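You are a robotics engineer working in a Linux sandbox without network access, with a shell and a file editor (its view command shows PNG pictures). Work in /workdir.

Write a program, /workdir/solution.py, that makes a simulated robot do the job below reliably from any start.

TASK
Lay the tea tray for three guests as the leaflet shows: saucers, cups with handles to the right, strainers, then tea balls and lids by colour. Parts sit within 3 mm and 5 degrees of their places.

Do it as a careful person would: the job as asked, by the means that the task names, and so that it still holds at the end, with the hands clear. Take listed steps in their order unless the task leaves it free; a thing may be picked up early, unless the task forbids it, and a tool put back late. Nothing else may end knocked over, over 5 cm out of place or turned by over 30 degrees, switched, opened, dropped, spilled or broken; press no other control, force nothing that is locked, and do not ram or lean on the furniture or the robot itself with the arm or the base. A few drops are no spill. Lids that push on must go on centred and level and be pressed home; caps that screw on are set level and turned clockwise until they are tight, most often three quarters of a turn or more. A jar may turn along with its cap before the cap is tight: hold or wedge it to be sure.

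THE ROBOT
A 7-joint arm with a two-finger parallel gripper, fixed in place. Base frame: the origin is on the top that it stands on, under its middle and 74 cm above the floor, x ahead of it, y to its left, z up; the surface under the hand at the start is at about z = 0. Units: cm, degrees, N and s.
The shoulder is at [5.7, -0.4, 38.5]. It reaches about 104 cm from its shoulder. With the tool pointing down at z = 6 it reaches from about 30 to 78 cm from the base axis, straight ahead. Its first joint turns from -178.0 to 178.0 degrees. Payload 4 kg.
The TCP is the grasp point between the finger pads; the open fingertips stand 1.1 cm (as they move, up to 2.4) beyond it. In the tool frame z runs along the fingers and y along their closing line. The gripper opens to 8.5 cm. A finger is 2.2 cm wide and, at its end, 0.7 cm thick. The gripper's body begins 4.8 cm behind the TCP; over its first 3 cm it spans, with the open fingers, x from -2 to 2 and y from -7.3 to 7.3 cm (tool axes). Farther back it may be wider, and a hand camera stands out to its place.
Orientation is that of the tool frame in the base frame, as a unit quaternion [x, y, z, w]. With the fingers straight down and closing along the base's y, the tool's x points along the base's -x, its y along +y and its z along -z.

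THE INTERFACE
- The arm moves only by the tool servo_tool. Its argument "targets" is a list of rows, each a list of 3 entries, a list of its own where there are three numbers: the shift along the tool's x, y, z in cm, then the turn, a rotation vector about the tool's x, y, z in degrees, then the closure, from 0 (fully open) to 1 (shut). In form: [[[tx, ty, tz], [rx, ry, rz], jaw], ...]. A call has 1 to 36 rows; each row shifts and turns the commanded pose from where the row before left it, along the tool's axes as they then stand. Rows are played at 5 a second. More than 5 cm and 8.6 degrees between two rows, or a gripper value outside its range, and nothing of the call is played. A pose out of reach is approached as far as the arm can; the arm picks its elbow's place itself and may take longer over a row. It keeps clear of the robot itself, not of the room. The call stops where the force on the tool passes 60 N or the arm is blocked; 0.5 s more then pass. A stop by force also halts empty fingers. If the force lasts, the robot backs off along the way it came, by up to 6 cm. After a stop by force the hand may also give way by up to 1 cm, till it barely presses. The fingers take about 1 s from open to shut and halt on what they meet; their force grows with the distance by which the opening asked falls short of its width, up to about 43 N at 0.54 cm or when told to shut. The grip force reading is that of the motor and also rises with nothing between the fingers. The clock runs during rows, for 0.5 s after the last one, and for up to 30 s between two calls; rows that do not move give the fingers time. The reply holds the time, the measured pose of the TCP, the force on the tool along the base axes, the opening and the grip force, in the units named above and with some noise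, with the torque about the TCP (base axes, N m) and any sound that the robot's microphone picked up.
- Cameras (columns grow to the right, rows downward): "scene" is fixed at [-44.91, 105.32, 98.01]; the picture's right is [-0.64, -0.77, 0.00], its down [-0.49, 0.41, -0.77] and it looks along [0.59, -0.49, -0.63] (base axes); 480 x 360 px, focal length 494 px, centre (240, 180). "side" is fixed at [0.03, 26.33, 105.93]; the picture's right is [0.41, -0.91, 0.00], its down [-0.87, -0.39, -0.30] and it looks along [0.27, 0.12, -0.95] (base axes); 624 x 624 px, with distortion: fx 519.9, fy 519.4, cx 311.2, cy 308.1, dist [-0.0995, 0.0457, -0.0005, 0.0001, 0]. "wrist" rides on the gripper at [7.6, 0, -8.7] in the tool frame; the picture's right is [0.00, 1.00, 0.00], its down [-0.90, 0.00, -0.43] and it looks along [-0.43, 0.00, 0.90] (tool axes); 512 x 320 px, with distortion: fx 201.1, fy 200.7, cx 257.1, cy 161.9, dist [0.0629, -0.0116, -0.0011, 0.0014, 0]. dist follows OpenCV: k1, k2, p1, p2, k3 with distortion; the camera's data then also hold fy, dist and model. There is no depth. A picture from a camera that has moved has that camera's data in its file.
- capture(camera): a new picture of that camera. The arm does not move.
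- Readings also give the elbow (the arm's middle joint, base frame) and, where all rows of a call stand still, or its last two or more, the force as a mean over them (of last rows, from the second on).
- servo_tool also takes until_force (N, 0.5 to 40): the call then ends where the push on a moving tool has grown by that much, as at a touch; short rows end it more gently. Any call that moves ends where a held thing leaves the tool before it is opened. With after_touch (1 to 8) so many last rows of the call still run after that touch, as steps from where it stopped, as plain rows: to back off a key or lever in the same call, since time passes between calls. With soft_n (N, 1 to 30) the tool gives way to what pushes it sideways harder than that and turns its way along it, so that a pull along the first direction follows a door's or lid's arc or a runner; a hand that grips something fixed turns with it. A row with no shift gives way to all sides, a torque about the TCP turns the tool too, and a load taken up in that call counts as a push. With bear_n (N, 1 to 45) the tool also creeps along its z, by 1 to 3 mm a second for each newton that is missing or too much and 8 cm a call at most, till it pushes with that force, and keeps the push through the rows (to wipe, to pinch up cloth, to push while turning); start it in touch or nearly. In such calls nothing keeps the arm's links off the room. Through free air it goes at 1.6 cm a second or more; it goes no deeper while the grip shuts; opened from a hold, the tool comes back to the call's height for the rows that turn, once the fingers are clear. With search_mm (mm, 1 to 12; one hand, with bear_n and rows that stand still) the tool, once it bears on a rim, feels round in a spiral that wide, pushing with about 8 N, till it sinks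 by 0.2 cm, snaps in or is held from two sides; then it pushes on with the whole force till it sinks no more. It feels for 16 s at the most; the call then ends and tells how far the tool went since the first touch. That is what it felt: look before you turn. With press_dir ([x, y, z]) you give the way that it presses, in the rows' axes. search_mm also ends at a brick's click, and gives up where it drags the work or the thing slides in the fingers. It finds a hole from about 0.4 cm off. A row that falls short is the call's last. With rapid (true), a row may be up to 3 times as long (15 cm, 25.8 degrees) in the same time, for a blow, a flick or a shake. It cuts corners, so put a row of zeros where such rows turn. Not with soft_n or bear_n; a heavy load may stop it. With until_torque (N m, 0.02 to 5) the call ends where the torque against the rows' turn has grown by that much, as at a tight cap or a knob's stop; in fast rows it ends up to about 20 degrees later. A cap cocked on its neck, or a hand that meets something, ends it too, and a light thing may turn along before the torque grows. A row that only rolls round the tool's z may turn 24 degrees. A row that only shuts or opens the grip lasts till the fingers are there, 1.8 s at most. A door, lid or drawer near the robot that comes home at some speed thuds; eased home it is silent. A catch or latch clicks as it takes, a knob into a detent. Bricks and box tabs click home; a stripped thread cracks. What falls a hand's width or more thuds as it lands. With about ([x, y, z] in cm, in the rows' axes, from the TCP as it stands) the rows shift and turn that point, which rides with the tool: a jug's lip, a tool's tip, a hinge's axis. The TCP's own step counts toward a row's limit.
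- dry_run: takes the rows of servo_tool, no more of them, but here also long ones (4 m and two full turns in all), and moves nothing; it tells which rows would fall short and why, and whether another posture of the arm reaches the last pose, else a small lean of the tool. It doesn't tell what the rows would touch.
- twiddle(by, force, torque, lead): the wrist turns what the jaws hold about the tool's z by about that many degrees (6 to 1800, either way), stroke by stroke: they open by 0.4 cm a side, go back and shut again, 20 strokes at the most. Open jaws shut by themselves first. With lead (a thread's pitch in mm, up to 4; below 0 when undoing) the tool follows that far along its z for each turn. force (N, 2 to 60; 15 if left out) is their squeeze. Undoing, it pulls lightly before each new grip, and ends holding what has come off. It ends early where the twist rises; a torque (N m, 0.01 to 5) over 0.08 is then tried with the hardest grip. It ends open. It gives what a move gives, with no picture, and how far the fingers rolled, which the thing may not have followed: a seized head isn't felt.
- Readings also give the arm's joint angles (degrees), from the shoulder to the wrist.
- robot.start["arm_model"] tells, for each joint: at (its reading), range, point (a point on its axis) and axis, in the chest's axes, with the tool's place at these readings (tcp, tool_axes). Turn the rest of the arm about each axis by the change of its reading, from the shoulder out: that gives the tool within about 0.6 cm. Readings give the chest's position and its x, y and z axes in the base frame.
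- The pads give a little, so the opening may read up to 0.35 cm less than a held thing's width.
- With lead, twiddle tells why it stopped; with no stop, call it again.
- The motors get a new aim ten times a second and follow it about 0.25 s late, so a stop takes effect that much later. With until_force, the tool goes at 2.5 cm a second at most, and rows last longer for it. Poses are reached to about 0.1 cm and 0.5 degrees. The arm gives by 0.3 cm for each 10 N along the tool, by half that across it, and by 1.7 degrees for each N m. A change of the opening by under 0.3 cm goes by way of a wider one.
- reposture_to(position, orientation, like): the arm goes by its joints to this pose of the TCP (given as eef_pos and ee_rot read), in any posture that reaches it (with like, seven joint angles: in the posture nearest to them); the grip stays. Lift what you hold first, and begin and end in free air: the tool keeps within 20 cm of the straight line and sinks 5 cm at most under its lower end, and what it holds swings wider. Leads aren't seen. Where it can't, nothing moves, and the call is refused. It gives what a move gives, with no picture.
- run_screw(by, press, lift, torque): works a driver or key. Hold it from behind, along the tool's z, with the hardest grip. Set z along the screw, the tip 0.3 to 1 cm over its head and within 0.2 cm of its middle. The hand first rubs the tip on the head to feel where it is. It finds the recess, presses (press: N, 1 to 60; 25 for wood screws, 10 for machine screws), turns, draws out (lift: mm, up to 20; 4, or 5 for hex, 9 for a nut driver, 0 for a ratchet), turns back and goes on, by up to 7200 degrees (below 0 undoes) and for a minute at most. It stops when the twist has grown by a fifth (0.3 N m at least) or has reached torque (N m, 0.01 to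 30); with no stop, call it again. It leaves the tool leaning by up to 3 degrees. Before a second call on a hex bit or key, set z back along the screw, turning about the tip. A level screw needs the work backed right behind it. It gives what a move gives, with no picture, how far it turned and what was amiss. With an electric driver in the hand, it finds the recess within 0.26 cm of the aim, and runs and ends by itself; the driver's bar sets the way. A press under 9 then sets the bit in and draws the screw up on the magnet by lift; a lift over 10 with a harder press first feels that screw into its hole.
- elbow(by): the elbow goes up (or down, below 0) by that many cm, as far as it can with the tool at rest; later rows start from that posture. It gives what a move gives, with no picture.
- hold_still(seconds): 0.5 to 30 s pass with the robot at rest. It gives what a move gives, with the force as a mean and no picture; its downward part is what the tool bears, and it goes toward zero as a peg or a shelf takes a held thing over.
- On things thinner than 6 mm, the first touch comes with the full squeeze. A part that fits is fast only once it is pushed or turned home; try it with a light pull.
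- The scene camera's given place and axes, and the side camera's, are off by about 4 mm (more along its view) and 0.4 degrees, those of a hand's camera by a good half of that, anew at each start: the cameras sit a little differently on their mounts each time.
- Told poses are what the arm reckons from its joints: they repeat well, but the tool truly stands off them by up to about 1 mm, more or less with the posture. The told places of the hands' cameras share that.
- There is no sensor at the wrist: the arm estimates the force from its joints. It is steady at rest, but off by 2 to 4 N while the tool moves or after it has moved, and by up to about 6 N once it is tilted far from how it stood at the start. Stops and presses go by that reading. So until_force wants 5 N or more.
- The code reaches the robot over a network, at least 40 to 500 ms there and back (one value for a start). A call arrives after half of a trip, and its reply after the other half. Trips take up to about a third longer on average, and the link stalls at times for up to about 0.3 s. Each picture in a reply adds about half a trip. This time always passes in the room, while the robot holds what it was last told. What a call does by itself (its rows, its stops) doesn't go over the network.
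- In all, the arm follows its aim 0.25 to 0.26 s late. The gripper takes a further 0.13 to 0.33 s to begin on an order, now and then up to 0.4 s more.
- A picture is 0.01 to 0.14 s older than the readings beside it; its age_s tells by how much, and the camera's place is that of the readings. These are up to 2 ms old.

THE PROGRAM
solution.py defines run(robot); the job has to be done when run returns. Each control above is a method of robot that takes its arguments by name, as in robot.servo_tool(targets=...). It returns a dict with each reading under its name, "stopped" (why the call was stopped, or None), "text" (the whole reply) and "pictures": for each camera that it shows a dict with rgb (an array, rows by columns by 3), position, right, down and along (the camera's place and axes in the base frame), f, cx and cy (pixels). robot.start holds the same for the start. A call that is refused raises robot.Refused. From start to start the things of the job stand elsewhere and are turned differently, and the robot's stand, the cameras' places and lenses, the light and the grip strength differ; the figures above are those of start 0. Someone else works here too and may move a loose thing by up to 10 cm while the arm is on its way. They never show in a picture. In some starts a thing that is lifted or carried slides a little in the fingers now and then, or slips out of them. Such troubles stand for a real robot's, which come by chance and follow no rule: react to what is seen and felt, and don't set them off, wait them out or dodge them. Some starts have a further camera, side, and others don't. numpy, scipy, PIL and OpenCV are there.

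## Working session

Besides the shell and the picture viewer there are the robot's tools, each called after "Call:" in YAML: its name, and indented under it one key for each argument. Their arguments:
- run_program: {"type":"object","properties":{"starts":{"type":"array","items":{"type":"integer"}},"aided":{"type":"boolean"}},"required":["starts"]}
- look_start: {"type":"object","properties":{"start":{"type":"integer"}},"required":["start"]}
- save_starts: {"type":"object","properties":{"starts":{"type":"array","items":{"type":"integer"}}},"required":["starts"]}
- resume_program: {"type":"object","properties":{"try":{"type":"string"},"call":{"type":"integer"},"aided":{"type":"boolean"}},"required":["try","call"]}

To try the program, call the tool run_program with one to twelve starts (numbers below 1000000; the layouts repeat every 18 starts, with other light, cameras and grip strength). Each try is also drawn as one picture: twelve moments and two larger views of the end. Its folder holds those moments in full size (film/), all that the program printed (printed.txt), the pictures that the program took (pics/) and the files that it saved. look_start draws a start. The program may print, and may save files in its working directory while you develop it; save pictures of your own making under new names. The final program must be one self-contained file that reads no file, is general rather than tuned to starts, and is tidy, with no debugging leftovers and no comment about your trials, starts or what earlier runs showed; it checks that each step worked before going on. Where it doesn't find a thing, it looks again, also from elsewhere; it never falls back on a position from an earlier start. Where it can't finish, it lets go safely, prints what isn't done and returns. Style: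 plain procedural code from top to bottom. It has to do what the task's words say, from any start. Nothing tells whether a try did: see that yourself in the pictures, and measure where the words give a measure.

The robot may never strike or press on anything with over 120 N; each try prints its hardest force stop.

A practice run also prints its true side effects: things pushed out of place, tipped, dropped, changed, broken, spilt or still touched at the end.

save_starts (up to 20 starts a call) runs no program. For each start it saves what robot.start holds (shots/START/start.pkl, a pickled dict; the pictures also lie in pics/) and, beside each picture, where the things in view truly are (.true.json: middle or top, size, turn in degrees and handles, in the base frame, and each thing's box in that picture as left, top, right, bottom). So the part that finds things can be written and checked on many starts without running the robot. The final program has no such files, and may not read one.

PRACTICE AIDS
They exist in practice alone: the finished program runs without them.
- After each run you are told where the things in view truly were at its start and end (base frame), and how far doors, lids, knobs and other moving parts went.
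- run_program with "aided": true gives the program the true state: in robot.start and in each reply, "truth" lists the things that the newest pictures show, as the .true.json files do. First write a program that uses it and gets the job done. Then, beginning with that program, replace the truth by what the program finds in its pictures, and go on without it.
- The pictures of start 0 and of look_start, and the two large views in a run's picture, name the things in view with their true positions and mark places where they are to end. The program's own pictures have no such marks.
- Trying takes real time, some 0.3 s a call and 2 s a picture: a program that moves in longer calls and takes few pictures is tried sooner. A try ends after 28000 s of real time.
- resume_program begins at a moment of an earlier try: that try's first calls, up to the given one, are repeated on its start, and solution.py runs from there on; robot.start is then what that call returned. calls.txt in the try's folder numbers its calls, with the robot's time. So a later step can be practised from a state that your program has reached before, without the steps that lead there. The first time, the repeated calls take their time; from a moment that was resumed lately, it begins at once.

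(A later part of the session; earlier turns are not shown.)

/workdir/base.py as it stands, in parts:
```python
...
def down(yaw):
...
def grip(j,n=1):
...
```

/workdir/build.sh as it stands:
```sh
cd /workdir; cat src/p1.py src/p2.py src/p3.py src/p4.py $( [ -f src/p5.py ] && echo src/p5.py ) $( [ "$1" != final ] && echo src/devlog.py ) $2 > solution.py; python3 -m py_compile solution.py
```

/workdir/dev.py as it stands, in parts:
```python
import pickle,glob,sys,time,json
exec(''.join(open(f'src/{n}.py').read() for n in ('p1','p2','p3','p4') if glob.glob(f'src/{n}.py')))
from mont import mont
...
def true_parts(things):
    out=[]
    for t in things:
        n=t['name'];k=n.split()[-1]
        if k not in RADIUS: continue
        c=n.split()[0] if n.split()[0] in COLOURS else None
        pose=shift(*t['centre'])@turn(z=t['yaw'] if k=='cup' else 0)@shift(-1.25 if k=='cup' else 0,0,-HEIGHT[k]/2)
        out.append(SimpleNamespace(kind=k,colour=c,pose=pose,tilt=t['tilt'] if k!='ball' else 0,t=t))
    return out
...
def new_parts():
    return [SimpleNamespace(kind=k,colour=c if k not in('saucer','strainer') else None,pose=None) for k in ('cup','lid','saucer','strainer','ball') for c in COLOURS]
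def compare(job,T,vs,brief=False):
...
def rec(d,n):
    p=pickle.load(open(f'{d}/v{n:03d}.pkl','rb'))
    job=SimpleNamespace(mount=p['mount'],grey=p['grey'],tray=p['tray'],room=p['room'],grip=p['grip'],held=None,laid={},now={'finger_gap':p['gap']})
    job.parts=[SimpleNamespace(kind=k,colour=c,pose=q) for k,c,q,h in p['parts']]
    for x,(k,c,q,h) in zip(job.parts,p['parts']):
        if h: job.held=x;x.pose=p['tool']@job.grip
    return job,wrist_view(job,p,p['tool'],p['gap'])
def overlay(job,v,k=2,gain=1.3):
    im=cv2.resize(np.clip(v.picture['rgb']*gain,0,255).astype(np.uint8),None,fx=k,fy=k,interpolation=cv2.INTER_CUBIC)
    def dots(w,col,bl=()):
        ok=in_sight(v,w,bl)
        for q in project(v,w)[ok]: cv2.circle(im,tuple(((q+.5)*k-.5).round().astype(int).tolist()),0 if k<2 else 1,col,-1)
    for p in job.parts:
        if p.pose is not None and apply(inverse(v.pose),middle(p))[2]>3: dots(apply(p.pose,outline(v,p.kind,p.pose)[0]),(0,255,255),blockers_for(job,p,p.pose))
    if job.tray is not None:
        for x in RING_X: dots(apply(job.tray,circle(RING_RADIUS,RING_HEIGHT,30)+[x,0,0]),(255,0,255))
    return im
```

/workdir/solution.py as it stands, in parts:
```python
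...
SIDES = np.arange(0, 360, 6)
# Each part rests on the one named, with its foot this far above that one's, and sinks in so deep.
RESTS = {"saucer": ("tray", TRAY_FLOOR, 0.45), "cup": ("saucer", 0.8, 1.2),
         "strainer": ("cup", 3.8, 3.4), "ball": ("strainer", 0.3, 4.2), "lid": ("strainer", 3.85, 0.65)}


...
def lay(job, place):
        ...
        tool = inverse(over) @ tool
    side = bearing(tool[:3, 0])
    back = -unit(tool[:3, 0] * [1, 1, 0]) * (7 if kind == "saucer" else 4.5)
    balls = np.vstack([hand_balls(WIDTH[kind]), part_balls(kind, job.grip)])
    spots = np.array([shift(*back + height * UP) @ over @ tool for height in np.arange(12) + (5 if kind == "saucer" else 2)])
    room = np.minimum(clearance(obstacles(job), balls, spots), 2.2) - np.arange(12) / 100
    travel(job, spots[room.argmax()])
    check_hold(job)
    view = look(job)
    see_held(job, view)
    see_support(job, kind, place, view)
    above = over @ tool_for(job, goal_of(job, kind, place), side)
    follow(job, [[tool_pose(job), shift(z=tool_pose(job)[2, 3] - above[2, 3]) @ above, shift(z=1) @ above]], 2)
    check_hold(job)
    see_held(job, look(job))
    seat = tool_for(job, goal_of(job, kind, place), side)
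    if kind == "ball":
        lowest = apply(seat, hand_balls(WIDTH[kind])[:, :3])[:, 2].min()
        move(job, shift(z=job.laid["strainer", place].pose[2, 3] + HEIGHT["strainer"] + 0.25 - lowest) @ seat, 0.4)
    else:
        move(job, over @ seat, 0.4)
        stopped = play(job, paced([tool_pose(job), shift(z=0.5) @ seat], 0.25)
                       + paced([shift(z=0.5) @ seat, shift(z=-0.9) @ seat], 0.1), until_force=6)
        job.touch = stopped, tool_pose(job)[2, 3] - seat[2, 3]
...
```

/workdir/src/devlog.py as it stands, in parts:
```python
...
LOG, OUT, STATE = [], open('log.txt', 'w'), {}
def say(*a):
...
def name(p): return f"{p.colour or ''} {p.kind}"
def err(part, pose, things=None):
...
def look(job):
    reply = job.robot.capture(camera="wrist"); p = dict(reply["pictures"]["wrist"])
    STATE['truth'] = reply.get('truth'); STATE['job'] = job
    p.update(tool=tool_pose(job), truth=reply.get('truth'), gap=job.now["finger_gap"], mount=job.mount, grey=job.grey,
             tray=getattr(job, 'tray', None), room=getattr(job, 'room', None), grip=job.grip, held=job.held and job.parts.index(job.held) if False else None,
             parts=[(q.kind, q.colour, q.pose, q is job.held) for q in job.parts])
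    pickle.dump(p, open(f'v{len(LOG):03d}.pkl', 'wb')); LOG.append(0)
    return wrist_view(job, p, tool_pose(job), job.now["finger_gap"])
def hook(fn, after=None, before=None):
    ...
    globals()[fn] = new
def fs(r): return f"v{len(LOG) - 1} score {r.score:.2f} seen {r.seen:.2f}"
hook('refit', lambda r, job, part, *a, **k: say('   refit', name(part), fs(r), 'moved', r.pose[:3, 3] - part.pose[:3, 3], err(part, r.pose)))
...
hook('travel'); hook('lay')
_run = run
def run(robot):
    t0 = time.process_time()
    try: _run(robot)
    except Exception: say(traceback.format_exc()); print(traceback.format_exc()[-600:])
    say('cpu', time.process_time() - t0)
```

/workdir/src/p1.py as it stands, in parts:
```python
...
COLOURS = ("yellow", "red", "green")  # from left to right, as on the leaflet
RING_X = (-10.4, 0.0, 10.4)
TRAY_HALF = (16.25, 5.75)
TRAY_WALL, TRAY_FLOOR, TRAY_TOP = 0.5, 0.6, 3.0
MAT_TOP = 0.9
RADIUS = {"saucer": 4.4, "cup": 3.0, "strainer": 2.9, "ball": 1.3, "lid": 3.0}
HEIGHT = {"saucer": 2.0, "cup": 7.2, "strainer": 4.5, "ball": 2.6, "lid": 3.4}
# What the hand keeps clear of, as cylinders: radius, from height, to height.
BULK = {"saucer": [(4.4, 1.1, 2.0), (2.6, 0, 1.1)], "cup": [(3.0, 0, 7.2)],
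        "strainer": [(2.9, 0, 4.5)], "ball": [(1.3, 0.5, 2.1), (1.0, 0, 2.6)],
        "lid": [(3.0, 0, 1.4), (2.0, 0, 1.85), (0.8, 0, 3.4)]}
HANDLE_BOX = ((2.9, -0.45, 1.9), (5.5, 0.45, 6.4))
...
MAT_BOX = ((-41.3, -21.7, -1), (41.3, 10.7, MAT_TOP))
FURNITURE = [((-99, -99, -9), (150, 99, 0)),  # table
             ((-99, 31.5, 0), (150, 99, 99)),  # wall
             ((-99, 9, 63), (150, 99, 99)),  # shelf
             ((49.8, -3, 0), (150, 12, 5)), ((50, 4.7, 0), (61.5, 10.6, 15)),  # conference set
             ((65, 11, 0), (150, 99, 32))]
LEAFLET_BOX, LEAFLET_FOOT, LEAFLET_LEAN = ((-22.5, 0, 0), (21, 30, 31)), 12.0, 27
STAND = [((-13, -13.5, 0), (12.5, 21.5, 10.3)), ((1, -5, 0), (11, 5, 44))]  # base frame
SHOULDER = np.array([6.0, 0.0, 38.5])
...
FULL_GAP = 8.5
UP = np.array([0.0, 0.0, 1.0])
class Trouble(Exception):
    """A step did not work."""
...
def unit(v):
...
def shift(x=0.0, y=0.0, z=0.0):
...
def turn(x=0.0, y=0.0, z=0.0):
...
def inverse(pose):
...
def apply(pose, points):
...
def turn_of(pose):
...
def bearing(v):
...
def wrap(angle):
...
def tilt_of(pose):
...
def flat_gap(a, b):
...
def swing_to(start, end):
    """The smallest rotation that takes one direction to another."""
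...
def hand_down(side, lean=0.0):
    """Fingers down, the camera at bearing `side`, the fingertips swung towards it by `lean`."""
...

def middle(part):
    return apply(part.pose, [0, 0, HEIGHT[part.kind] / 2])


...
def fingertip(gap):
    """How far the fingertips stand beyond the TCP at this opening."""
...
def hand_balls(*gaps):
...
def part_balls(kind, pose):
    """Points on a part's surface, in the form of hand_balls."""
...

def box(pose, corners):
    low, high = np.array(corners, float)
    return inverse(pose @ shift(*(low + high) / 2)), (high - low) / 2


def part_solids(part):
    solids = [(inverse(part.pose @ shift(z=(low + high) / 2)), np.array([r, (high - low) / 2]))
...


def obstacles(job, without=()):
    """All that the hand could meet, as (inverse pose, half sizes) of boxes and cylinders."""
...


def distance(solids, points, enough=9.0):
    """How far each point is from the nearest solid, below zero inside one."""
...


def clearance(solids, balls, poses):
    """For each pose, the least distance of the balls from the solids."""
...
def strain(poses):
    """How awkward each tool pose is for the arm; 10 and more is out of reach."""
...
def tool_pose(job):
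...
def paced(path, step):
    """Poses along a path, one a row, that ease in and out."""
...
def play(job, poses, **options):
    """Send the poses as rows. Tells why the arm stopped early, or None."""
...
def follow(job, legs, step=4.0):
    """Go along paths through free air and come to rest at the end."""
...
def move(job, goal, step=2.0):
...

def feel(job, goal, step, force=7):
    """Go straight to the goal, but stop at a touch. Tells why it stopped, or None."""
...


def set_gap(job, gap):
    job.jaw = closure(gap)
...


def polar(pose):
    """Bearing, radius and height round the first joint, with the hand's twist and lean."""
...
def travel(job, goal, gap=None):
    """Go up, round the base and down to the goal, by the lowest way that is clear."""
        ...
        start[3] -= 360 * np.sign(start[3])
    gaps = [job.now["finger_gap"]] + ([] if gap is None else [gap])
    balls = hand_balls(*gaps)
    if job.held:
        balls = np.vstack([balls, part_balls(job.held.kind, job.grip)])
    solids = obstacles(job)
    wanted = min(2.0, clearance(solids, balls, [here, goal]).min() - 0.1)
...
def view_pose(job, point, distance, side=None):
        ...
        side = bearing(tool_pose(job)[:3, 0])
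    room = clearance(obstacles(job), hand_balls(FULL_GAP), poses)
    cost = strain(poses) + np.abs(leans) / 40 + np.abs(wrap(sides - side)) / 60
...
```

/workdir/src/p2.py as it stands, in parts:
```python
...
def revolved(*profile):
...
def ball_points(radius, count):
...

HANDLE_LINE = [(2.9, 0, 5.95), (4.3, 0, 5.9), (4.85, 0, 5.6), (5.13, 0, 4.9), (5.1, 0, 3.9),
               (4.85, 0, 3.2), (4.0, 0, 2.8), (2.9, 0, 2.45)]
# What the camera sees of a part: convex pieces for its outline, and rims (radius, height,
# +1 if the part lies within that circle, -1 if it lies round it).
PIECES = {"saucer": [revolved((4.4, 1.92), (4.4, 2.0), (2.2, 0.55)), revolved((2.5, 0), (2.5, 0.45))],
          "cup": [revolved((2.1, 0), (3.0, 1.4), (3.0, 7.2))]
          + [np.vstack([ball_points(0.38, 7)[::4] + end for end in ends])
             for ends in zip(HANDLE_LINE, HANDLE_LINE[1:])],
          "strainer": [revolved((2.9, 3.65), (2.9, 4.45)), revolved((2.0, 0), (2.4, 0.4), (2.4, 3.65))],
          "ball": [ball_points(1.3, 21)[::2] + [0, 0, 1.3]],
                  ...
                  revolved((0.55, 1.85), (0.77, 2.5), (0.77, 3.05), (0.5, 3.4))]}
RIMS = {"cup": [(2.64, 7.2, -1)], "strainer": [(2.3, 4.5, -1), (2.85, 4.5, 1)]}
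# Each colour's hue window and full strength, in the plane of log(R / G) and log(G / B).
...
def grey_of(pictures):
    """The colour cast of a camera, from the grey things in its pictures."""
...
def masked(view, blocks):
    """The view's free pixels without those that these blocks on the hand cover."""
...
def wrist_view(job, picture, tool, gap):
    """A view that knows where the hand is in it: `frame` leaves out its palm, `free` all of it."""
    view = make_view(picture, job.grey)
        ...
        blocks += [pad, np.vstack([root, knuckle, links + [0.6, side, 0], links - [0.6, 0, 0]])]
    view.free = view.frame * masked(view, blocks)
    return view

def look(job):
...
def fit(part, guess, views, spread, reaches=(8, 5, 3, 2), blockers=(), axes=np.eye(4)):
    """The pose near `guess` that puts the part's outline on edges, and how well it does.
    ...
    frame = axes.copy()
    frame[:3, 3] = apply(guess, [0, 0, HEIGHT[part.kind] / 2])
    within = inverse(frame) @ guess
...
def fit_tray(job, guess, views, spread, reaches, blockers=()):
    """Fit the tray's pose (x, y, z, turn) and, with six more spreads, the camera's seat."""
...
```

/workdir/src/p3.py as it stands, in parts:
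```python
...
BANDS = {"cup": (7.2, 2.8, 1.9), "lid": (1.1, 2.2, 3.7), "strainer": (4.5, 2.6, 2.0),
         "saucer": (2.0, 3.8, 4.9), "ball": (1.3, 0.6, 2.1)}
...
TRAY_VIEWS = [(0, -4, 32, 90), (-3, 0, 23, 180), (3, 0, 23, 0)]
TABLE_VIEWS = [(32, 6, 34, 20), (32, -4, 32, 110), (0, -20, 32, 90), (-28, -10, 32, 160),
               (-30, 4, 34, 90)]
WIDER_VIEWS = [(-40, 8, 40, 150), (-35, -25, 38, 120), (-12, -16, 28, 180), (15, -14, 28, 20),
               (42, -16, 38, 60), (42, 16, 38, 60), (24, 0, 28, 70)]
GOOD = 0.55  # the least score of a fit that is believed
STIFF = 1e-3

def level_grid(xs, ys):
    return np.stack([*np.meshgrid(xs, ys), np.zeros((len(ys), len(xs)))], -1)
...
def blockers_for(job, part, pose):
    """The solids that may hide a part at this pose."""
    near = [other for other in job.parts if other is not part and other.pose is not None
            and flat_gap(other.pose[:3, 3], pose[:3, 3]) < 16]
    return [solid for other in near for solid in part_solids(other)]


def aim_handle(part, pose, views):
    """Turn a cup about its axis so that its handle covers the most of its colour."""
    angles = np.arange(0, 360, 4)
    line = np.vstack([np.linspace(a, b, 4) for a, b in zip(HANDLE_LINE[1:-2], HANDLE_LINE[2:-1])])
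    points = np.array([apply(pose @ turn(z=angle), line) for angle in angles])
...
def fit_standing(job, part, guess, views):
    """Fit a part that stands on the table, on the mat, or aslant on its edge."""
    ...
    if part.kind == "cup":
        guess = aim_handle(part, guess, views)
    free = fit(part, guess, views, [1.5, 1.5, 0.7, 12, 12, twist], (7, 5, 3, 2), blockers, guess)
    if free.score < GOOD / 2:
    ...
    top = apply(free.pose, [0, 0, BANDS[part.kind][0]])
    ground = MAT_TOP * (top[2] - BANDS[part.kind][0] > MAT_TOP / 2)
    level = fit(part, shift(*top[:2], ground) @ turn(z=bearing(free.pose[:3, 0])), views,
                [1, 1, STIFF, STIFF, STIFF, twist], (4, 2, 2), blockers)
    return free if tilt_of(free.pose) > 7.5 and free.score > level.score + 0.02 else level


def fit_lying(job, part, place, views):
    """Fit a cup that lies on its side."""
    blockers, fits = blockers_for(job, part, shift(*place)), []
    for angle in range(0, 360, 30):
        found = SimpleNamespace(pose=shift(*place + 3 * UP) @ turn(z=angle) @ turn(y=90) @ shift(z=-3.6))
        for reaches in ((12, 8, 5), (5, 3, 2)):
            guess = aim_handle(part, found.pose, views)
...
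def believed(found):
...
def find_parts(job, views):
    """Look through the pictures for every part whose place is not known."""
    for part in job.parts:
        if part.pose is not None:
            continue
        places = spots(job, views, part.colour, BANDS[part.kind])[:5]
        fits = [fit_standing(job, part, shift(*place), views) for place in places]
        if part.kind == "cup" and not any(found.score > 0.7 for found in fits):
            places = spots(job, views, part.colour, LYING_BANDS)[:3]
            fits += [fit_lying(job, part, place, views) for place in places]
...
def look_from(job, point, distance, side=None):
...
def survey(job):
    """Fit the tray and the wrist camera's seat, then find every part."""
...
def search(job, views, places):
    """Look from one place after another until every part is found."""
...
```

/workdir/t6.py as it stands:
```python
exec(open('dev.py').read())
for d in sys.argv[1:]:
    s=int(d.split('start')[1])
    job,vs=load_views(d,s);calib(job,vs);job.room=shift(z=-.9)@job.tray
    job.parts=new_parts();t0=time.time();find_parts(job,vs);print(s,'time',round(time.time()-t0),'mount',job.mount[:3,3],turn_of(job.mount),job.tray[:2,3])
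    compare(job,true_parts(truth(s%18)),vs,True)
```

```bash
cd /workdir && cp -r src src_v1 && python3 - <<'E'
s=open('src/p2.py').read()
a=s.index('HANDLE_LINE = ');b=s.index('# What the camera sees')
s=s[:a]+'''HANDLE_LINE = [(2.9, 0, 5.85), (4.2, 0, 5.8), (4.77, 0, 5.5), (5.05, 0, 4.8), (5.02, 0, 3.8),
               (4.77, 0, 3.1), (3.9, 0, 2.7), (2.9, 0, 2.35)]
'''+s[b:]
s=s.replace('ball_points(0.38, 7)','ball_points(0.4, 7)')
s=s.replace('[revolved((2.9, 3.65), (2.9, 4.45)), revolved((2.0, 0), (2.4, 0.4), (2.4, 3.65))]','[revolved((2.86, 3.7), (2.86, 4.5)), revolved((2.15, 0), (2.55, 0.4), (2.55, 3.7))]')
s=s.replace('(2.64, 7.2, -1)','(2.66, 7.2, -1)').replace('(2.3, 4.5, -1)','(2.32, 4.5, -1)')
s=s.replace('''    """A view that knows where the hand is in it: `frame` leaves out its palm, `free` all of it."""''',
'''    """A view that knows what covers it.

    Its mask `frame` leaves out the palm, `bare` the whole hand, `free` also what that holds.
    """''')
s=s.replace('''    view.free = view.frame * masked(view, blocks)
''','''    view.free = view.bare = view.frame * masked(view, blocks)
    if job.held:
        view.free = masked(view, [apply(job.grip, piece) for piece in PIECES[job.held.kind]])
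''')
open('src/p2.py','w').write(s)

s=open('src/p1.py').read()
s=s.replace('''def box(pose, corners):''','''def loaded_balls(job, *gaps):
    """The hand as it is now and at these openings, with what it holds."""
    balls = hand_balls(job.now["finger_gap"], *gaps)
    return np.vstack([balls, part_balls(job.held.kind, job.grip)]) if job.held else balls


def box(pose, corners):''')
s=s.replace('''    gaps = [job.now["finger_gap"]] + ([] if gap is None else [gap])
    balls = hand_balls(*gaps)
    if job.held:
        balls = np.vstack([balls, part_balls(job.held.kind, job.grip)])
''','''    balls = loaded_balls(job) if gap is None else loaded_balls(job, gap)
''')
s=s.replace("clearance(obstacles(job), hand_balls(FULL_GAP), poses)","clearance(obstacles(job), loaded_balls(job), poses)")
s=s.replace('''def obstacles(job, without=()):''','''def standing(job, but=None):
    """The parts that rest in a known place."""
    return [part for part in job.parts
            if part.pose is not None and part is not job.held and part is not but]


def obstacles(job, but=None):''')
s=s.replace('''    for part in job.parts:
        if part.pose is not None and part is not job.held and all(part is not p for p in without):
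            solids += part_solids(part)
    return solids
''','''    return solids + [solid for part in standing(job, but) for solid in part_solids(part)]
''')
a=s.index('def feel(');b=s.index('def set_gap')
s=s[:a]+s[b:]
s=s.replace('''def middle(part):
    return apply(part.pose, [0, 0, HEIGHT[part.kind] / 2])
''','''def middle(kind, pose):
    return apply(pose, [0, 0, HEIGHT[kind] / 2])
''')
s=s.replace('''# What the hand keeps clear of''','''# Each part rests on the one named, with its foot this far above that one's, and sinks in so deep.
RESTS = {"saucer": ("tray", TRAY_FLOOR, 0.45), "cup": ("saucer", 0.8, 1.2),
         "strainer": ("cup", 3.55, 3.65), "ball": ("strainer", 0.4, 4.1), "lid": ("strainer", 3.85, 0.65)}
# What the hand keeps clear of''')
s=s.replace('"strainer": [(2.9, 0, 4.5)]','"strainer": [(2.9, 3.7, 4.5), (2.55, 0, 3.7)]')
open('src/p1.py','w').write(s)
s=open('src/p2.py').read()
s=s.replace("frame[:3, 3] = apply(guess, [0, 0, HEIGHT[part.kind] / 2])","frame[:3, 3] = middle(part.kind, guess)")
open('src/p2.py','w').write(s)
E
sed -i 's/middle(p))/middle(p.kind,p.pose))/' dev.py
cat > src/p4.py <<'E'


# ---------------------------------------------------------------- choosing grips

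# The opening on the way in, and the width that is held.
OPENING = {"saucer": FULL_GAP, "cup": 7.8, "strainer": 7.2, "ball": 4.2, "lid": 3.4}
WIDTH = {"saucer": 8.35, "cup": 6.0, "strainer": 5.8, "ball": 2.6, "lid": 1.54}
BALL_GAP = 2.47  # the full squeeze would crush a tea ball
# The height at which the pads meet a part, and how far the fingertips pass that point.
CONTACT = {"saucer": (1.65, 0.5), "cup": (5.8, 1.5), "strainer": (4.4, 0.5), "ball": (1.35, 0.5),
           "lid": (2.5, 0.5)}
LEANS, SAUCER_LEANS = (-24, -12, 0, 12, 24), (0, 10, 20, 30, 40)
SAUCER_CHORD = 1.35  # a saucer is wider than the hand opens, so it is held this far off its middle
SAUCER_RUN = 1.0  # the fingers come down this much farther out and then slide in
SIDES = np.arange(0, 360, 6)
SPINS = np.array([turn(z=side) for side in SIDES])


def grasp(kind, lean, height, bite):
    """The tool's pose in a part's frame, with the camera towards its x."""
    x, edge = (-SAUCER_CHORD, -1.1) if kind == "saucer" else (0, 0)
    return shift(x, 0, height) @ hand_down(0, lean) @ shift(edge, 0, bite - fingertip(WIDTH[kind]))


def usual_grasps(kind):
    """Grasps from above, a row for each lean and a column for each side, and what the lean costs."""
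    leans = np.array(SAUCER_LEANS if kind == "saucer" else LEANS)
    grasps = np.array([SPINS @ grasp(kind, lean, *CONTACT[kind]) for lean in leans])
    return grasps, np.abs(leans)[:, None] / 40


def way_out(kind, holds):
    """Tool poses in the part's frame, from the grasp on, that take the open fingers off it."""
    back = -unit(holds[..., :3, 0] * [1, 1, 0]) * (SAUCER_RUN if kind == "saucer" else 0)
    ways = np.array([holds] * 4)
    for way, length in zip(ways[1:], (0, 1.8, 6)):
        way[..., :3, 3] += back - length * holds[..., :3, 2]
    return ways


def effort(job, part, poses, holds):
    """How hard it is to hold a part at these poses by these grasps; 10 and more cannot be done."""
    poses, holds = np.broadcast_arrays(poses, holds)
    ways = way_out(part.kind, holds).reshape(4, -1, 4, 4)
    tools = poses.reshape(-1, 4, 4) @ ways
    cost = strain(tools).reshape(4, -1).max(0)
    room = np.full(len(cost), 3.0)
    balls, solids = hand_balls(WIDTH[part.kind], OPENING[part.kind]), obstacles(job, part)
    for way, tool in zip(ways, tools):
        fine = (cost < 10) & (room > -0.1)
        room[fine] = np.minimum(room[fine], clearance(solids, balls, tool[fine]))
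        if part.kind == "cup":
            room[fine] = np.minimum(room[fine], clearance([box(np.eye(4), HANDLE_BOX)], balls, way[fine]))
    cost += 1.5 * np.maximum(1.2 - room, 0) ** 2 + 0.05 * (3 - room) + 10 * (room <= -0.1)
    return cost.reshape(poses.shape[:-2])


def release_pose(kind, goal):
    """Where a part is let go. The fingers do not fit into a strainer, so a ball drops from its rim."""
    return shift(z=RESTS[kind][2] - 0.4) @ goal if kind == "ball" else goal


def choose_grasp(job, part, goal):
    """The best grasp that serves both where the part is and at its goal, and its cost."""
    grasps, cost = usual_grasps(part.kind)
    there = effort(job, part, release_pose(part.kind, goal), grasps)
    if part.kind == "cup":
        there += 0.5 * (np.abs(wrap(SIDES)) > 90)  # the camera does not see the handle
    else:
        there = there.min(1, keepdims=True)
    cost = cost + there + effort(job, part, part.pose, grasps)
    return grasps.reshape(-1, 4, 4)[cost.argmin()], cost.min()


# ---------------------------------------------------------------- taking and setting down

def clear_above(job, tool, least=0):
    """The lowest pose straight above this one where the hand and its load are well clear."""
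    heights = least + np.arange(14)
    poses = np.array([shift(z=height) @ tool for height in heights])
    room = clearance(obstacles(job), loaded_balls(job), poses)
    return poses[np.argmax(np.minimum(room, 2.2) - heights / 100)]


def rise(job):
    move(job, clear_above(job, tool_pose(job), 0.1), 1.2)


def refit(job, part, view, give=0.0):
    """Fit a part close to where it is taken to be; `give` is how far it may have tilted."""
    twist = 5 if part.kind == "cup" else STIFF
    tilt = max(give, 3 if tilt_of(part.pose) > 1 else STIFF) if part.kind != "ball" else STIFF
    lift = 0.05 if tilt == STIFF else 0.15
    axes = swing_to(UP, part.pose[:3, 2])
    return fit(part, part.pose, [view], [0.7, 0.7, lift, tilt, tilt, twist], (10, 6, 3, 2),
               blockers_for(job, part, part.pose), axes)


def see_held(job):
    """Take a picture and measure in it how the part lies in the fingers."""
    part, view = job.held, look(job)
    if abs(view.gap - WIDTH[part.kind] + 0.1) > 0.6:
        raise Trouble(f"the {name_of(part)} is not in the fingers")
    guess = view.tool @ job.grip
    twist = 3 if part.kind == "cup" else STIFF
    tilt = STIFF if part.kind == "ball" else 1.5
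    axes = swing_to(view.tool[:3, 2], -guess[:3, 2]) @ view.tool
    whole = SimpleNamespace(**{**vars(view), "free": view.bare})
    found = fit(part, guess, [whole], [0.5, 0.2, 0.4, tilt / 2, tilt, twist], (12, 7, 4, 2, 2), (), axes)
    slid = np.linalg.norm(found.pose[:3, 3] - guess[:3, 3])
    if found.score < 0.45 or (part.kind == "ball" and slid > 0.8):
        raise Trouble(f"the {name_of(part)} does not show in the fingers")
    job.grip = inverse(view.tool) @ found.pose
    return view


def hover(job, part, hold):
    """Go over a part with the fingers open and look at it once more."""
    travel(job, part.pose @ way_out(part.kind, hold)[-1], OPENING[part.kind])
    found = refit(job, part, look(job))
    part.pose = found.pose if believed(found) else None
    if part.pose is None:
        raise Trouble(f"the {name_of(part)} is not where it was")


def take(job, part, hold):
    """From over a part, grip it and lift it."""
    way = part.pose @ way_out(part.kind, hold)[::-1]
    if play(job, paced([tool_pose(job), *way[:3]], 0.5) + paced(way[2:], 0.2) + [way[3]], until_force=8):
        raise Trouble(f"the fingers met something on the way to the {name_of(part)}")
    set_gap(job, BALL_GAP if part.kind == "ball" else 0)
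    job.held, job.grip = part, inverse(tool_pose(job)) @ part.pose
    job.grip[1, 3] -= apply(job.grip, [0, 0, hold[2, 3]])[1]
    rise(job)
    see_held(job)


def lower(job, seat, slack):
    """Lower the held part until it rests, which must be within `slack` of the seat's height."""
    near = shift(z=slack) @ seat
    rows = paced([tool_pose(job), near], 0.25) + paced([near, shift(z=-slack - 0.4) @ seat], 0.1)
    stopped = play(job, rows, until_force=6)
    if not stopped or tool_pose(job)[2, 3] > near[2, 3]:
        raise Trouble(f"the {name_of(job.held)} did not come to rest at the right height")


def let_go(job):
    """Open the fingers and draw them off the part."""
    part = job.held
    part.pose, job.held = tool_pose(job) @ job.grip, None
    way = part.pose @ way_out(part.kind, inverse(job.grip))
    set_gap(job, OPENING[part.kind])
    follow(job, [way[:3]], 0.5)
    move(job, way[3])


# ---------------------------------------------------------------- laying the tray

def see_support(job, kind, place, view):
    """Measure what the part in the hand is to rest on."""
    below = RESTS[kind][0]
    if below == "tray":
        blockers = [solid for part in standing(job) for solid in part_solids(part)]
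        found = fit_tray(job, job.tray, [view], [0.5, 0.5, STIFF, 0.3], (8, 5, 3, 2), blockers)
    else:
        found = refit(job, laid(job, below, place), view)
    if found.score < GOOD or found.seen < 0.3:
        raise Trouble(f"the {below} is not where it was")
    if below == "tray":
        job.tray = found.pose
    else:
        laid(job, below, place).pose = found.pose


def tool_for(job, goal, side):
    """The tool pose that puts the held part at the goal, a round one with the camera at `side`."""
    hold = inverse(job.grip)
    if job.held.kind == "cup":
        return goal @ hold
    return shift(*goal[:3, 3]) @ turn(z=side - bearing(hold[:3, 0])) @ hold


def lay(job, place):
    """Carry the held part to its place, seat it, let go and see where it has come to rest."""
    part, kind = job.held, job.held.kind
    goal = release_pose(kind, goal_of(job, kind, place))
    tools = np.array([tool_for(job, goal, side) for side in SIDES])
    spun = tools @ job.grip
    side = SIDES[effort(job, part, spun, inverse(job.grip)).argmin()]

    def seat():
        return tool_for(job, goal_of(job, kind, place), side)

    over = shift(z=RESTS[kind][2] + 0.4)
    back, height = (7, 5) if kind == "saucer" else (4.5, 2)
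    beside = shift(*-back * unit(seat()[:3, 0] * [1, 1, 0])) @ over @ seat()
    travel(job, clear_above(job, beside, height))
    see_support(job, kind, place, see_held(job))
    above = shift(z=1) @ over @ seat()
    follow(job, [[tool_pose(job), shift(z=tool_pose(job)[2, 3] - above[2, 3]) @ above, above]], 2)
    see_held(job)
    if kind == "ball":
        lowest = apply(seat(), hand_balls(WIDTH[kind])[:, :3])[:, 2].min()
        rim = laid(job, "strainer", place).pose[2, 3] + HEIGHT["strainer"]
        move(job, shift(z=rim + 0.25 - lowest) @ seat(), 0.4)
    else:
        move(job, over @ seat(), 0.4)
        lower(job, seat(), 0.5)
    let_go(job)
    part.pose = shift(*part.pose[:2, 3], goal[2, 3]) @ turn(z=bearing(part.pose[:3, 0]))
    if kind == "ball":
        part.pose = goal_of(job, kind, place)
    found = refit(job, part, look(job), give=2)
    part.pose = found.pose if believed(found) else None
    if part.pose is None:
        raise Trouble(f"the {name_of(part)} does not show in its place")


def in_place(job, part, place, tries):
    """Whether a part sits as it should; after several tries the margin to the limit is less."""
    goal, share = goal_of(job, part.kind, place), min(0.7 + 0.08 * tries, 1)
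    off = middle(part.kind, part.pose) - middle(part.kind, goal)
    if part.kind == "ball":
        return np.linalg.norm(off) < 1.5
    twist = abs(wrap(bearing(part.pose[:3, 0]) - bearing(goal[:3, 0]))) * (part.kind == "cup")
    return (np.hypot(*off[:2]) < 0.3 * share and abs(off[2]) < 0.5
            and max(twist, tilt_of(part.pose)) < 5 * share)
E
cat > src/p5.py <<'E'


# ---------------------------------------------------------------- when a part is awkward or lost

# Grasps across a cup or strainer that lies on its side: leans, and heights from the rim down.
STEEP_LEANS, STEEP_DEPTHS = (45, 57, 70, 90), (-0.2, 0.6, 1.4, 2.7)
SPARE_PLACES = level_grid(np.arange(-8, 35, 3), np.arange(-16, 5, 3)).reshape(-1, 3)  # on the mat
LYING = 45  # a part that is tilted by more lies on its side


def spare_places(job, part):
    """The roomiest free places on the mat."""
    places = apply(job.room, SPARE_PLACES + MAT_TOP * UP)
    room = distance(obstacles(job, part), places + 2.5 * UP * [1, 1, 1], 12)
    solids = obstacles(job, part)[len(STAND) + len(FURNITURE) + 1:]
    room = distance(solids, places + 1.5 * UP, 12)
    order = np.argsort(-room)[:14]
    return places[order][room[order] > min(RADIUS[part.kind] + 3.5, room.max() - 0.1)]


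def choose_spare_place(job, part, holds, rest):
    """The best of the grasps and spare places for a part turned as `rest`, or round from that."""
    rest = shift(*-middle(part.kind, rest)) @ rest
    rest = shift(z=-part_balls(part.kind, rest)[:, 2].min()) @ rest
    goals = np.array([shift(*place) @ SPINS[::3] @ rest for place in spare_places(job, part)])
    goals = goals.reshape(-1, 4, 4)
    cost = effort(job, part, goals[:, None], holds)
    if tilt_of(rest) > LYING:  # with its mouth to the robot it can be stood up
        cost += 2 * (1 + (unit(goals[:, :2, 3] - SHOULDER[:2]) * goals[:, :2, 2]).sum(1))[:, None]
    return goals[cost.argmin(0)], cost.min(0)


def put_down(job, goal):
    """Set the held part down on the mat; it is then to be looked for afresh."""
    part = job.held
    travel(job, clear_above(job, goal @ inverse(job.grip), 2))
    see_held(job)
    move(job, shift(z=1.5) @ goal @ inverse(job.grip), 1)
    lower(job, goal @ inverse(job.grip), 1.0)
    let_go(job)


def set_aside(job, part):
    """Stand a part on a free place, or failing that lay it there so that it can be stood up."""
    grasps, cost = usual_grasps(part.kind)
    if tilt_of(part.pose) > LYING and part.kind in RIMS:
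        grasps = np.array([SPINS @ grasp(part.kind, lean, HEIGHT[part.kind] - depth, 0.9)
                           for lean in STEEP_LEANS for depth in STEEP_DEPTHS])
        cost = 0
    cost = cost + effort(job, part, part.pose, grasps)
    holds, cost = grasps[np.arange(len(grasps)), cost.argmin(1)], cost.min(1)
    holds, cost = holds[cost < 10], cost[cost < 10]
    for rest in (np.eye(4), part.pose) if len(holds) else ():
        goals, there = choose_spare_place(job, part, holds, rest)
        best = np.argmin(cost + there)
        if cost[best] + there[best] < 10:
            hover(job, part, holds[best])
            take(job, part, holds[best])
            put_down(job, goals[best])
            return
    raise Trouble(f"the hand cannot get at the {name_of(part)}")


def review(job, views):
    """Forget the place of every part that the pictures do not show there."""
    for part in standing(job):
        found = fit(part, part.pose, views, [0.2, 0.2, 0.1, 1, 1, 2], (3, 2),
                    blockers_for(job, part, part.pose))
        if found.seen > 0.5 and found.score < GOOD:
            part.pose = part.place = None


def look_again(job):
    """Get clear, see what still is where it was, and find the rest."""
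    if job.held:
        try:
            see_held(job)
        except Trouble:
            if job.held.kind == "ball" or abs(job.now["finger_gap"] - WIDTH[job.held.kind]) > 0.7:
                job.held.pose, job.held = None, None
    if not job.held:
        set_gap(job, min(job.now["finger_gap"] + 1.5, FULL_GAP))
    spot, side = tool_pose(job)[:3, 3] * [1, 1, 0] + 2 * UP, bearing(tool_pose(job)[:3, 0])
    move(job, clear_above(job, tool_pose(job), 4), 1.2)
    if not job.held:
        set_gap(job, FULL_GAP)
    views = [look_from(job, spot, 30, side + swing) for swing in (0, 90)]
    review(job, views)
    find_parts(job, views)
    search(job, views, TRAY_VIEWS[:1] + TABLE_VIEWS + WIDER_VIEWS)


# ---------------------------------------------------------------- the job

def do_step(job, kind, place, tries):
    """One try at bringing a part of this kind to this place."""
    goal = goal_of(job, kind, place)
    part = job.held
    if not part:
        loose = [part for part in standing(job) if part.place is None]
        free = [part for part in loose if part.kind == kind and part.colour in (None, COLOURS[place])]
        if not free:
            raise Trouble(f"no {kind} is to be seen")
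        near = [part for part in free if flat_gap(part.pose[:3, 3], goal[:3, 3]) < 9]
        plans = [(*choose_grasp(job, part, goal), part) for part in near or free]
        hold, cost, part = min(plans, key=lambda plan: plan[1])
        if kind != "ball" or not in_place(job, part, place, tries):
            if cost >= 10 or tilt_of(part.pose) > LYING:
                set_aside(job, part)
                look_again(job)
                return
            hover(job, part, hold)
        if not in_place(job, part, place, tries):
            take(job, part, hold)
    if job.held:
        lay(job, place)
    if in_place(job, part, place, tries):
        part.place = place
        part.pose = shift(*middle(kind, part.pose)[:2], goal[2, 3]) @ turn(z=bearing(part.pose[:3, 0]))


def run(robot):
    parts = [SimpleNamespace(kind=kind, colour=None if kind in ("saucer", "strainer") else colour,
                             pose=None, place=None) for kind in BANDS for colour in COLOURS]
    job = SimpleNamespace(robot=robot, now=robot.start, jaw=0.0, held=None, grip=None, parts=parts,
                          mount=np.eye(4), grey=grey_of([robot.start["pictures"]["wrist"]]))
    tries = {(kind, place): 0 for kind in RESTS for place in range(3)}
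    try:
        survey(job)
        while True:
            open_steps = [step for step in tries if not laid(job, *step)]
            if not open_steps:
                break
            step = open_steps[0]
            if tries[step] >= 7:
                raise Trouble(f"the {step[0]} could not be laid")
            try:
                do_step(job, *step, tries[step])
            except Trouble as trouble:
                print(f"Looking again: {trouble}.")
                look_again(job)
            tries[step] += 1
        move(job, shift(z=6) @ tool_pose(job))
    except (Trouble, robot.Refused) as trouble:
        print(f"Stopped: {trouble}.")
E
python3 - <<'E'
s=open('/workdir/src/p3.py').read()
s=s.replace('''    near = [other for other in job.parts if other is not part and other.pose is not None
            and flat_gap(other.pose[:3, 3], pose[:3, 3]) < 16]
    return [solid for other in near for solid in part_solids(other)]
''','''    solids = [solid for other in standing(job, part) for solid in part_solids(other)
              if flat_gap(other.pose[:3, 3], pose[:3, 3]) < 16]
    if part.kind == "ball":  # it shows through the mouth of a strainer that it lies in
        solids = [solid for solid in solids if distance([solid], middle("ball", pose)) > 0]
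    return solids
''')
s=s.replace('''def level_grid(xs, ys):''','''def name_of(part):
    return f"{part.colour} {part.kind}" if part.colour else part.kind


def laid(job, kind, place):
    return next((part for part in job.parts if part.kind == kind and part.place == place), None)


def goal_of(job, kind, place):
    """Where a part belongs, going by what it is to rest on; None while that is missing."""
    below, height, _ = RESTS[kind]
    foot = apply(job.tray, [RING_X[place], 0, 0])
    if below != "tray":
        if not laid(job, below, place):
            return None
        support = laid(job, below, place).pose[:3, 3]
        # A cup has play in its saucer, so it is aimed between that and the ring.
        foot = np.r_[(support + foot)[:2] / 2, support[2]] if kind == "cup" else support
    return shift(*foot + height * UP) @ turn(z=bearing(job.tray[:3, 0]))


def level_grid(xs, ys):''')
open('/workdir/src/p3.py','w').write(s)
E
grep -n "def fit_standing" -A 22 src/p3.py | head -5
```

```text
119:def fit_standing(job, part, guess, views):
120-    """Fit a part that stands on the table, on the mat, or aslant on its edge."""
121-    blockers = blockers_for(job, part, guess)
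122-    twist = 8 if part.kind == "cup" else STIFF
123-    if part.kind == "ball":
```

```bash
cd /workdir && python3 - <<'E'
s=open('src/p1.py').read()
a=s.index('def part_solids');b=s.index('def distance(')
s=s[:a]+'''def solids_of(parts):
    """Solids are (inverse pose, half sizes) of boxes and cylinders."""
    cylinders = [(inverse(part.pose @ shift(z=(low + high) / 2)), np.array([r, (high - low) / 2]))
                 for part in parts for r, low, high in BULK[part.kind]]
    return cylinders + [box(part.pose, HANDLE_BOX) for part in parts if part.kind == "cup"]


def tray_solids(job):
    (x, y), wall = TRAY_HALF, TRAY_WALL
    boards = [((-x, -y, 0), (x, y, TRAY_FLOOR))]
    boards += [((-x, low, 0), (x, low + wall, TRAY_TOP)) for low in (-y, y - wall)]
    boards += [((low, -y, 0), (low + wall, y, TRAY_TOP)) for low in (-x, x - wall)]
    return [box(job.tray, corners) for corners in boards]


def resting(job, but=None):
    """The parts that rest in a known place."""
    return [part for part in job.parts
            if part.pose is not None and part is not job.held and part is not but]


def obstacles(job, but=None):
    """All that the hand could meet."""
    solids = [box(np.eye(4), corners) for corners in STAND]
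    solids += [box(job.room, corners) for corners in FURNITURE + [MAT_BOX]]
    solids += [box(job.room @ shift(y=LEAFLET_FOOT) @ turn(x=-LEAFLET_LEAN), LEAFLET_BOX)]
    return solids + tray_solids(job) + solids_of(resting(job, but))


'''+s[b:]
open('src/p1.py','w').write(s)

s=open('src/p3.py').read()
s=s.replace('''    solids = [solid for other in standing(job, part) for solid in part_solids(other)
              if flat_gap(other.pose[:3, 3], pose[:3, 3]) < 16]
''','''    solids = solids_of([other for other in resting(job, part)
                        if flat_gap(other.pose[:3, 3], pose[:3, 3]) < 16])
''')
s=s.replace('''    """Fit a part that stands on the table, on the mat, or aslant on its edge."""''','''    """Fit a part that stands on the table, the mat or the tray, or aslant on some edge."""''')
s=s.replace('''    ground = MAT_TOP * (top[2] - BANDS[part.kind][0] > MAT_TOP / 2)
''','''    ground = MAT_TOP * (top[2] - BANDS[part.kind][0] > MAT_TOP / 2)
    if (np.abs(apply(inverse(job.tray), top)[:2]) < TRAY_HALF).all():
        ground = MAT_TOP + TRAY_FLOOR
''')
s=s.replace('''        if part.kind == "cup" and not any(found.score > 0.7 for found in fits):
''','''        fits += [fit_seated(job, part, goal_of(job, part.kind, place), views)
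                 for place in range(3) if is_open(job, part.kind, place)]
        if part.kind in RIMS and not any(found.score > 0.7 for found in fits):
''')
s=s.replace('''def fit_lying(job, part, place, views):
    """Fit a cup that lies on its side."""
    blockers, fits = blockers_for(job, part, shift(*place)), []
    for angle in range(0, 360, 30):
        found = SimpleNamespace(pose=shift(*place + 3 * UP) @ turn(z=angle) @ turn(y=90) @ shift(z=-3.6))
''','''def fit_seated(job, part, goal, views):
    """Fit a part that has come down in or near one of its places on the tray."""
    twist = 8 if part.kind == "cup" else STIFF
    return fit(part, aim_handle(part, goal, views), views, [1, 1, 0.3, 4, 4, twist], (7, 5, 3, 2),
               blockers_for(job, part, goal))


def fit_lying(job, part, place, views):
    """Fit a cup or strainer that lies on its side."""
    blockers, fits = blockers_for(job, part, shift(*place)), []
    lying = turn(y=90) @ shift(z=-HEIGHT[part.kind] / 2)
    for angle in range(0, 360, 30):
        found = SimpleNamespace(pose=shift(*place + RADIUS[part.kind] * UP) @ turn(z=angle) @ lying)
''')
s=s.replace('''    angles = np.arange(0, 360, 4)
    line''','''    if part.kind != "cup":
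        return pose
    angles = np.arange(0, 360, 4)
    line''')
s=s.replace('''    if part.kind == "cup":
        guess = aim_handle(part, guess, views)
''','''    guess = aim_handle(part, guess, views)
''')
s=s.replace('''def goal_of(job, kind, place):
    """Where a part belongs, going by what it is to rest on; None while that is missing."""''','''def is_open(job, kind, place):
    """Whether a place waits for a part of this kind."""
    below = RESTS[kind][0]
    return not laid(job, kind, place) and (below == "tray" or laid(job, below, place))


def goal_of(job, kind, place):
    """Where a part belongs, going by what it is to rest on."""''')
s=s.replace('''        if not laid(job, below, place):
            return None
''','')
open('src/p3.py','w').write(s)

s=open('src/p4.py').read()
s=s.replace('''        blockers = [solid for part in standing(job) for solid in part_solids(part)]
        found = fit_tray(job, job.tray, [view], [0.5, 0.5, STIFF, 0.3], (8, 5, 3, 2), blockers)
''','''        found = fit_tray(job, job.tray, [view], [0.5, 0.5, STIFF, 0.3], (8, 5, 3, 2),
                         solids_of(resting(job)))
''')
s=s.replace('''    found = refit(job, part, look(job))
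    part.pose = found.pose if believed(found) else None
    if part.pose is None:
        raise Trouble(f"the {name_of(part)} is not where it was")
''','''    view = look(job)
    found = refit(job, part, view)
    if found.score < 0.7 and tilt_of(part.pose) < LYING:
        found = max(found, fit_standing(job, part, part.pose, [view]), key=lambda found: found.score)
    part.pose = found.pose if believed(found) else None
    if part.pose is None:
        raise Trouble(f"the {name_of(part)} is not where it was")
''')
s=s.replace('''SIDES = np.arange(0, 360, 6)
''','''LYING = 45  # a part that is tilted by more lies on its side
SIDES = np.arange(0, 360, 6)
''')
open('src/p4.py','w').write(s)

s=open('src/p5.py').read()
s=s.replace("LYING = 45  # a part that is tilted by more lies on its side\n","")
s=s.replace('''    room = distance(obstacles(job, part), places + 2.5 * UP * [1, 1, 1], 12)
    solids = obstacles(job, part)[len(STAND) + len(FURNITURE) + 1:]
    room = distance(solids, places + 1.5 * UP, 12)
''','''    room = distance(tray_solids(job) + solids_of(resting(job, part)), places + 1.5 * UP, 12)
''')
s=s.replace("standing(job)","resting(job)")
open('src/p5.py','w').write(s)

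s=open('src/devlog.py').read()
a=s.index("def fs(r)");b=s.index("_run = run")
s=s[:a]+'''def fs(r): return f"v{len(LOG) - 1} s{r.score:.2f}/{r.seen:.2f}"
hook('fit', lambda r, *a, **k: STATE.update(fit=r))
hook('refit', lambda r, job, part, *a, **k: say('  refit', name(part), fs(r), 'd', r.pose[:3, 3] - part.pose[:3, 3], err(part, r.pose)))
hook('see_held', lambda r, job, *a, **k: say('  held', fs(STATE['fit']), 'd', job.grip[:3, 3] - STATE['g'][:3, 3], turn_of(job.grip @ inverse(STATE['g'])).round(1), err(job.held, r.tool @ job.grip), 'gap', job.now['finger_gap'], job.now['grip_force']),
     lambda job, *a, **k: STATE.update(g=job.grip))
hook('see_support', lambda r, job, kind, *a: kind == 'saucer' and say('  tray', job.tray[:3, 3], round(bearing(job.tray[:3, 0]), 2)))
hook('hover', None, lambda job, part, hold: say('HOVER', name(part), part.pose[:3, 3].round(1), 'polar', polar(part.pose @ hold).round(), 't', job.now['time']))
hook('lower', lambda r, job, seat, *a: say('  touch %.2f' % (tool_pose(job)[2, 3] - seat[2, 3]), job.now['force'], polar(tool_pose(job)).round()))
hook('in_place', lambda r, job, part, place, tries: flat_gap(part.pose[:3, 3], goal_of(job, part.kind, place)[:3, 3]) < 3 and say('  INPLACE' if r else '  !! OFF', name(part), middle(part.kind, part.pose) - middle(part.kind, goal_of(job, part.kind, place)), 'tilt %.1f' % tilt_of(part.pose), 'yaw %.1f' % wrap(bearing(part.pose[:3, 0]) - bearing(job.tray[:3, 0])) if part.kind == 'cup' else ''))
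hook('survey', lambda r, job: say('survey', job.mount[:3, 3], turn_of(job.mount), job.tray[:3, 3], [name(p) for p in job.parts if p.pose is None]))
hook('review', lambda r, job, *a: say('  review lost', [name(p) for p in job.parts if p.pose is None], f'v{len(LOG) - 1}'))
hook('find_parts', lambda r, job, *a: STATE.get('up') and say('  found', [(name(p), p.pose[:3, 3].round(1).tolist(), err(p, p.pose)) for p in STATE['lost'] if p.pose is not None], f'v{len(LOG) - 1}'), lambda job, *a: STATE.update(lost=[p for p in job.parts if p.pose is None]))
hook('set_aside', None, lambda job, part: say('ASIDE', name(part)))
hook('put_down', None, lambda job, goal: say('  putdown', goal[:3, 3], 'tilt', round(tilt_of(goal)), polar(goal @ inverse(job.grip)).round()))
hook('do_step', None, lambda *a: STATE.update(up=1))
hook('travel'); hook('lay'); hook('take'); hook('look_again')
def watch(job):
    seen = STATE.setdefault('seen', {})
    for t in STATE['truth'] or []:
        if t['name'] in ('saucer', 'tea strainer'): continue
        old = seen.get(t['name']); seen[t['name']] = t['centre']
        busy = STATE.get('busy', [])
        if old and np.linalg.norm(np.subtract(old, t['centre'])) > 0.35 and not any(all(w in t['name'].split()[::2] or w == t['name'].split()[-1] for w in b) for b in busy[-2:]):
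            say('  ** MOVED', t['name'], old, t['centre'], t['tilt'], f'v{len(LOG) - 1}')
hook('look', lambda r, job: watch(job))
hook('take', None, lambda job, part, *a: STATE.setdefault('busy', []).append(name(part).split()))
'''+s[b:]
s=s.replace("    say('cpu', time.process_time() - t0)","    job = STATE['job']; say('END laid', sum(p.place is not None for p in job.parts), 't', job.now['time'], 'cpu', round(time.process_time() - t0))")
s=s.replace("held=job.held and job.parts.index(job.held) if False else None,","").replace("parts=[(q.kind, q.colour, q.pose, q is job.held) for q in job.parts]","parts=[(q.kind, q.colour, q.pose, q is job.held) for q in job.parts], places=[q.place for q in job.parts]")
open('src/devlog.py','w').write(s)
s=open('dev.py').read()
s=s.replace("('p1','p2','p3','p4')","('p1','p2','p3','p4','p5')").replace("colour=c if k not in('saucer','strainer') else None,pose=None)","colour=c if k not in('saucer','strainer') else None,pose=None,place=None)")
s=s.replace("    for x,(k,c,q,h) in zip","    for x,q in zip(job.parts,p.get('places',[None]*15)): x.place=q\n    for x,(k,c,q,h) in zip")
s=s.replace("out.append(SimpleNamespace(kind=k,colour=c,pose=pose,tilt","out.append(SimpleNamespace(kind=k,colour=c,pose=pose,place=None,tilt")
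open('dev.py','w').write(s)
E
grep -n "part_solids\|standing(job" src/p?.py; sh build.sh dev; python3 -m pyflakes solution.py 2>/dev/null | head; python3 t6.py runs/007_start2 runs/008_start19
```

```text
src/p3.py:125:def fit_standing(job, part, guess, views):
src/p3.py:178:        fits = [fit_standing(job, part, shift(*place), views) for place in places]
src/p4.py:124:        found = max(found, fit_standing(job, part, part.pose, [view]), key=lambda found: found.score)
2 time 15 mount [0.1  0.17 0.03] [ 0.03 -0.06 -0.23] [55.03  1.84]
   cup red [0.13 0.05 0.  ] tilt 0 0 yaw 0 score 0.68 seen 2.1
   cup green [ 0.26  0.05 -0.05] tilt 92 90 yaw 2 score 0.85 seen 0.8
19 time 6 mount [0.49 0.07 0.05] [-0.01  0.07  0.01] [37.77 39.99]
   lid red [ 0.22 -0.06 -0.05] tilt 14 16 yaw 0 score 0.82 seen 4.6
```

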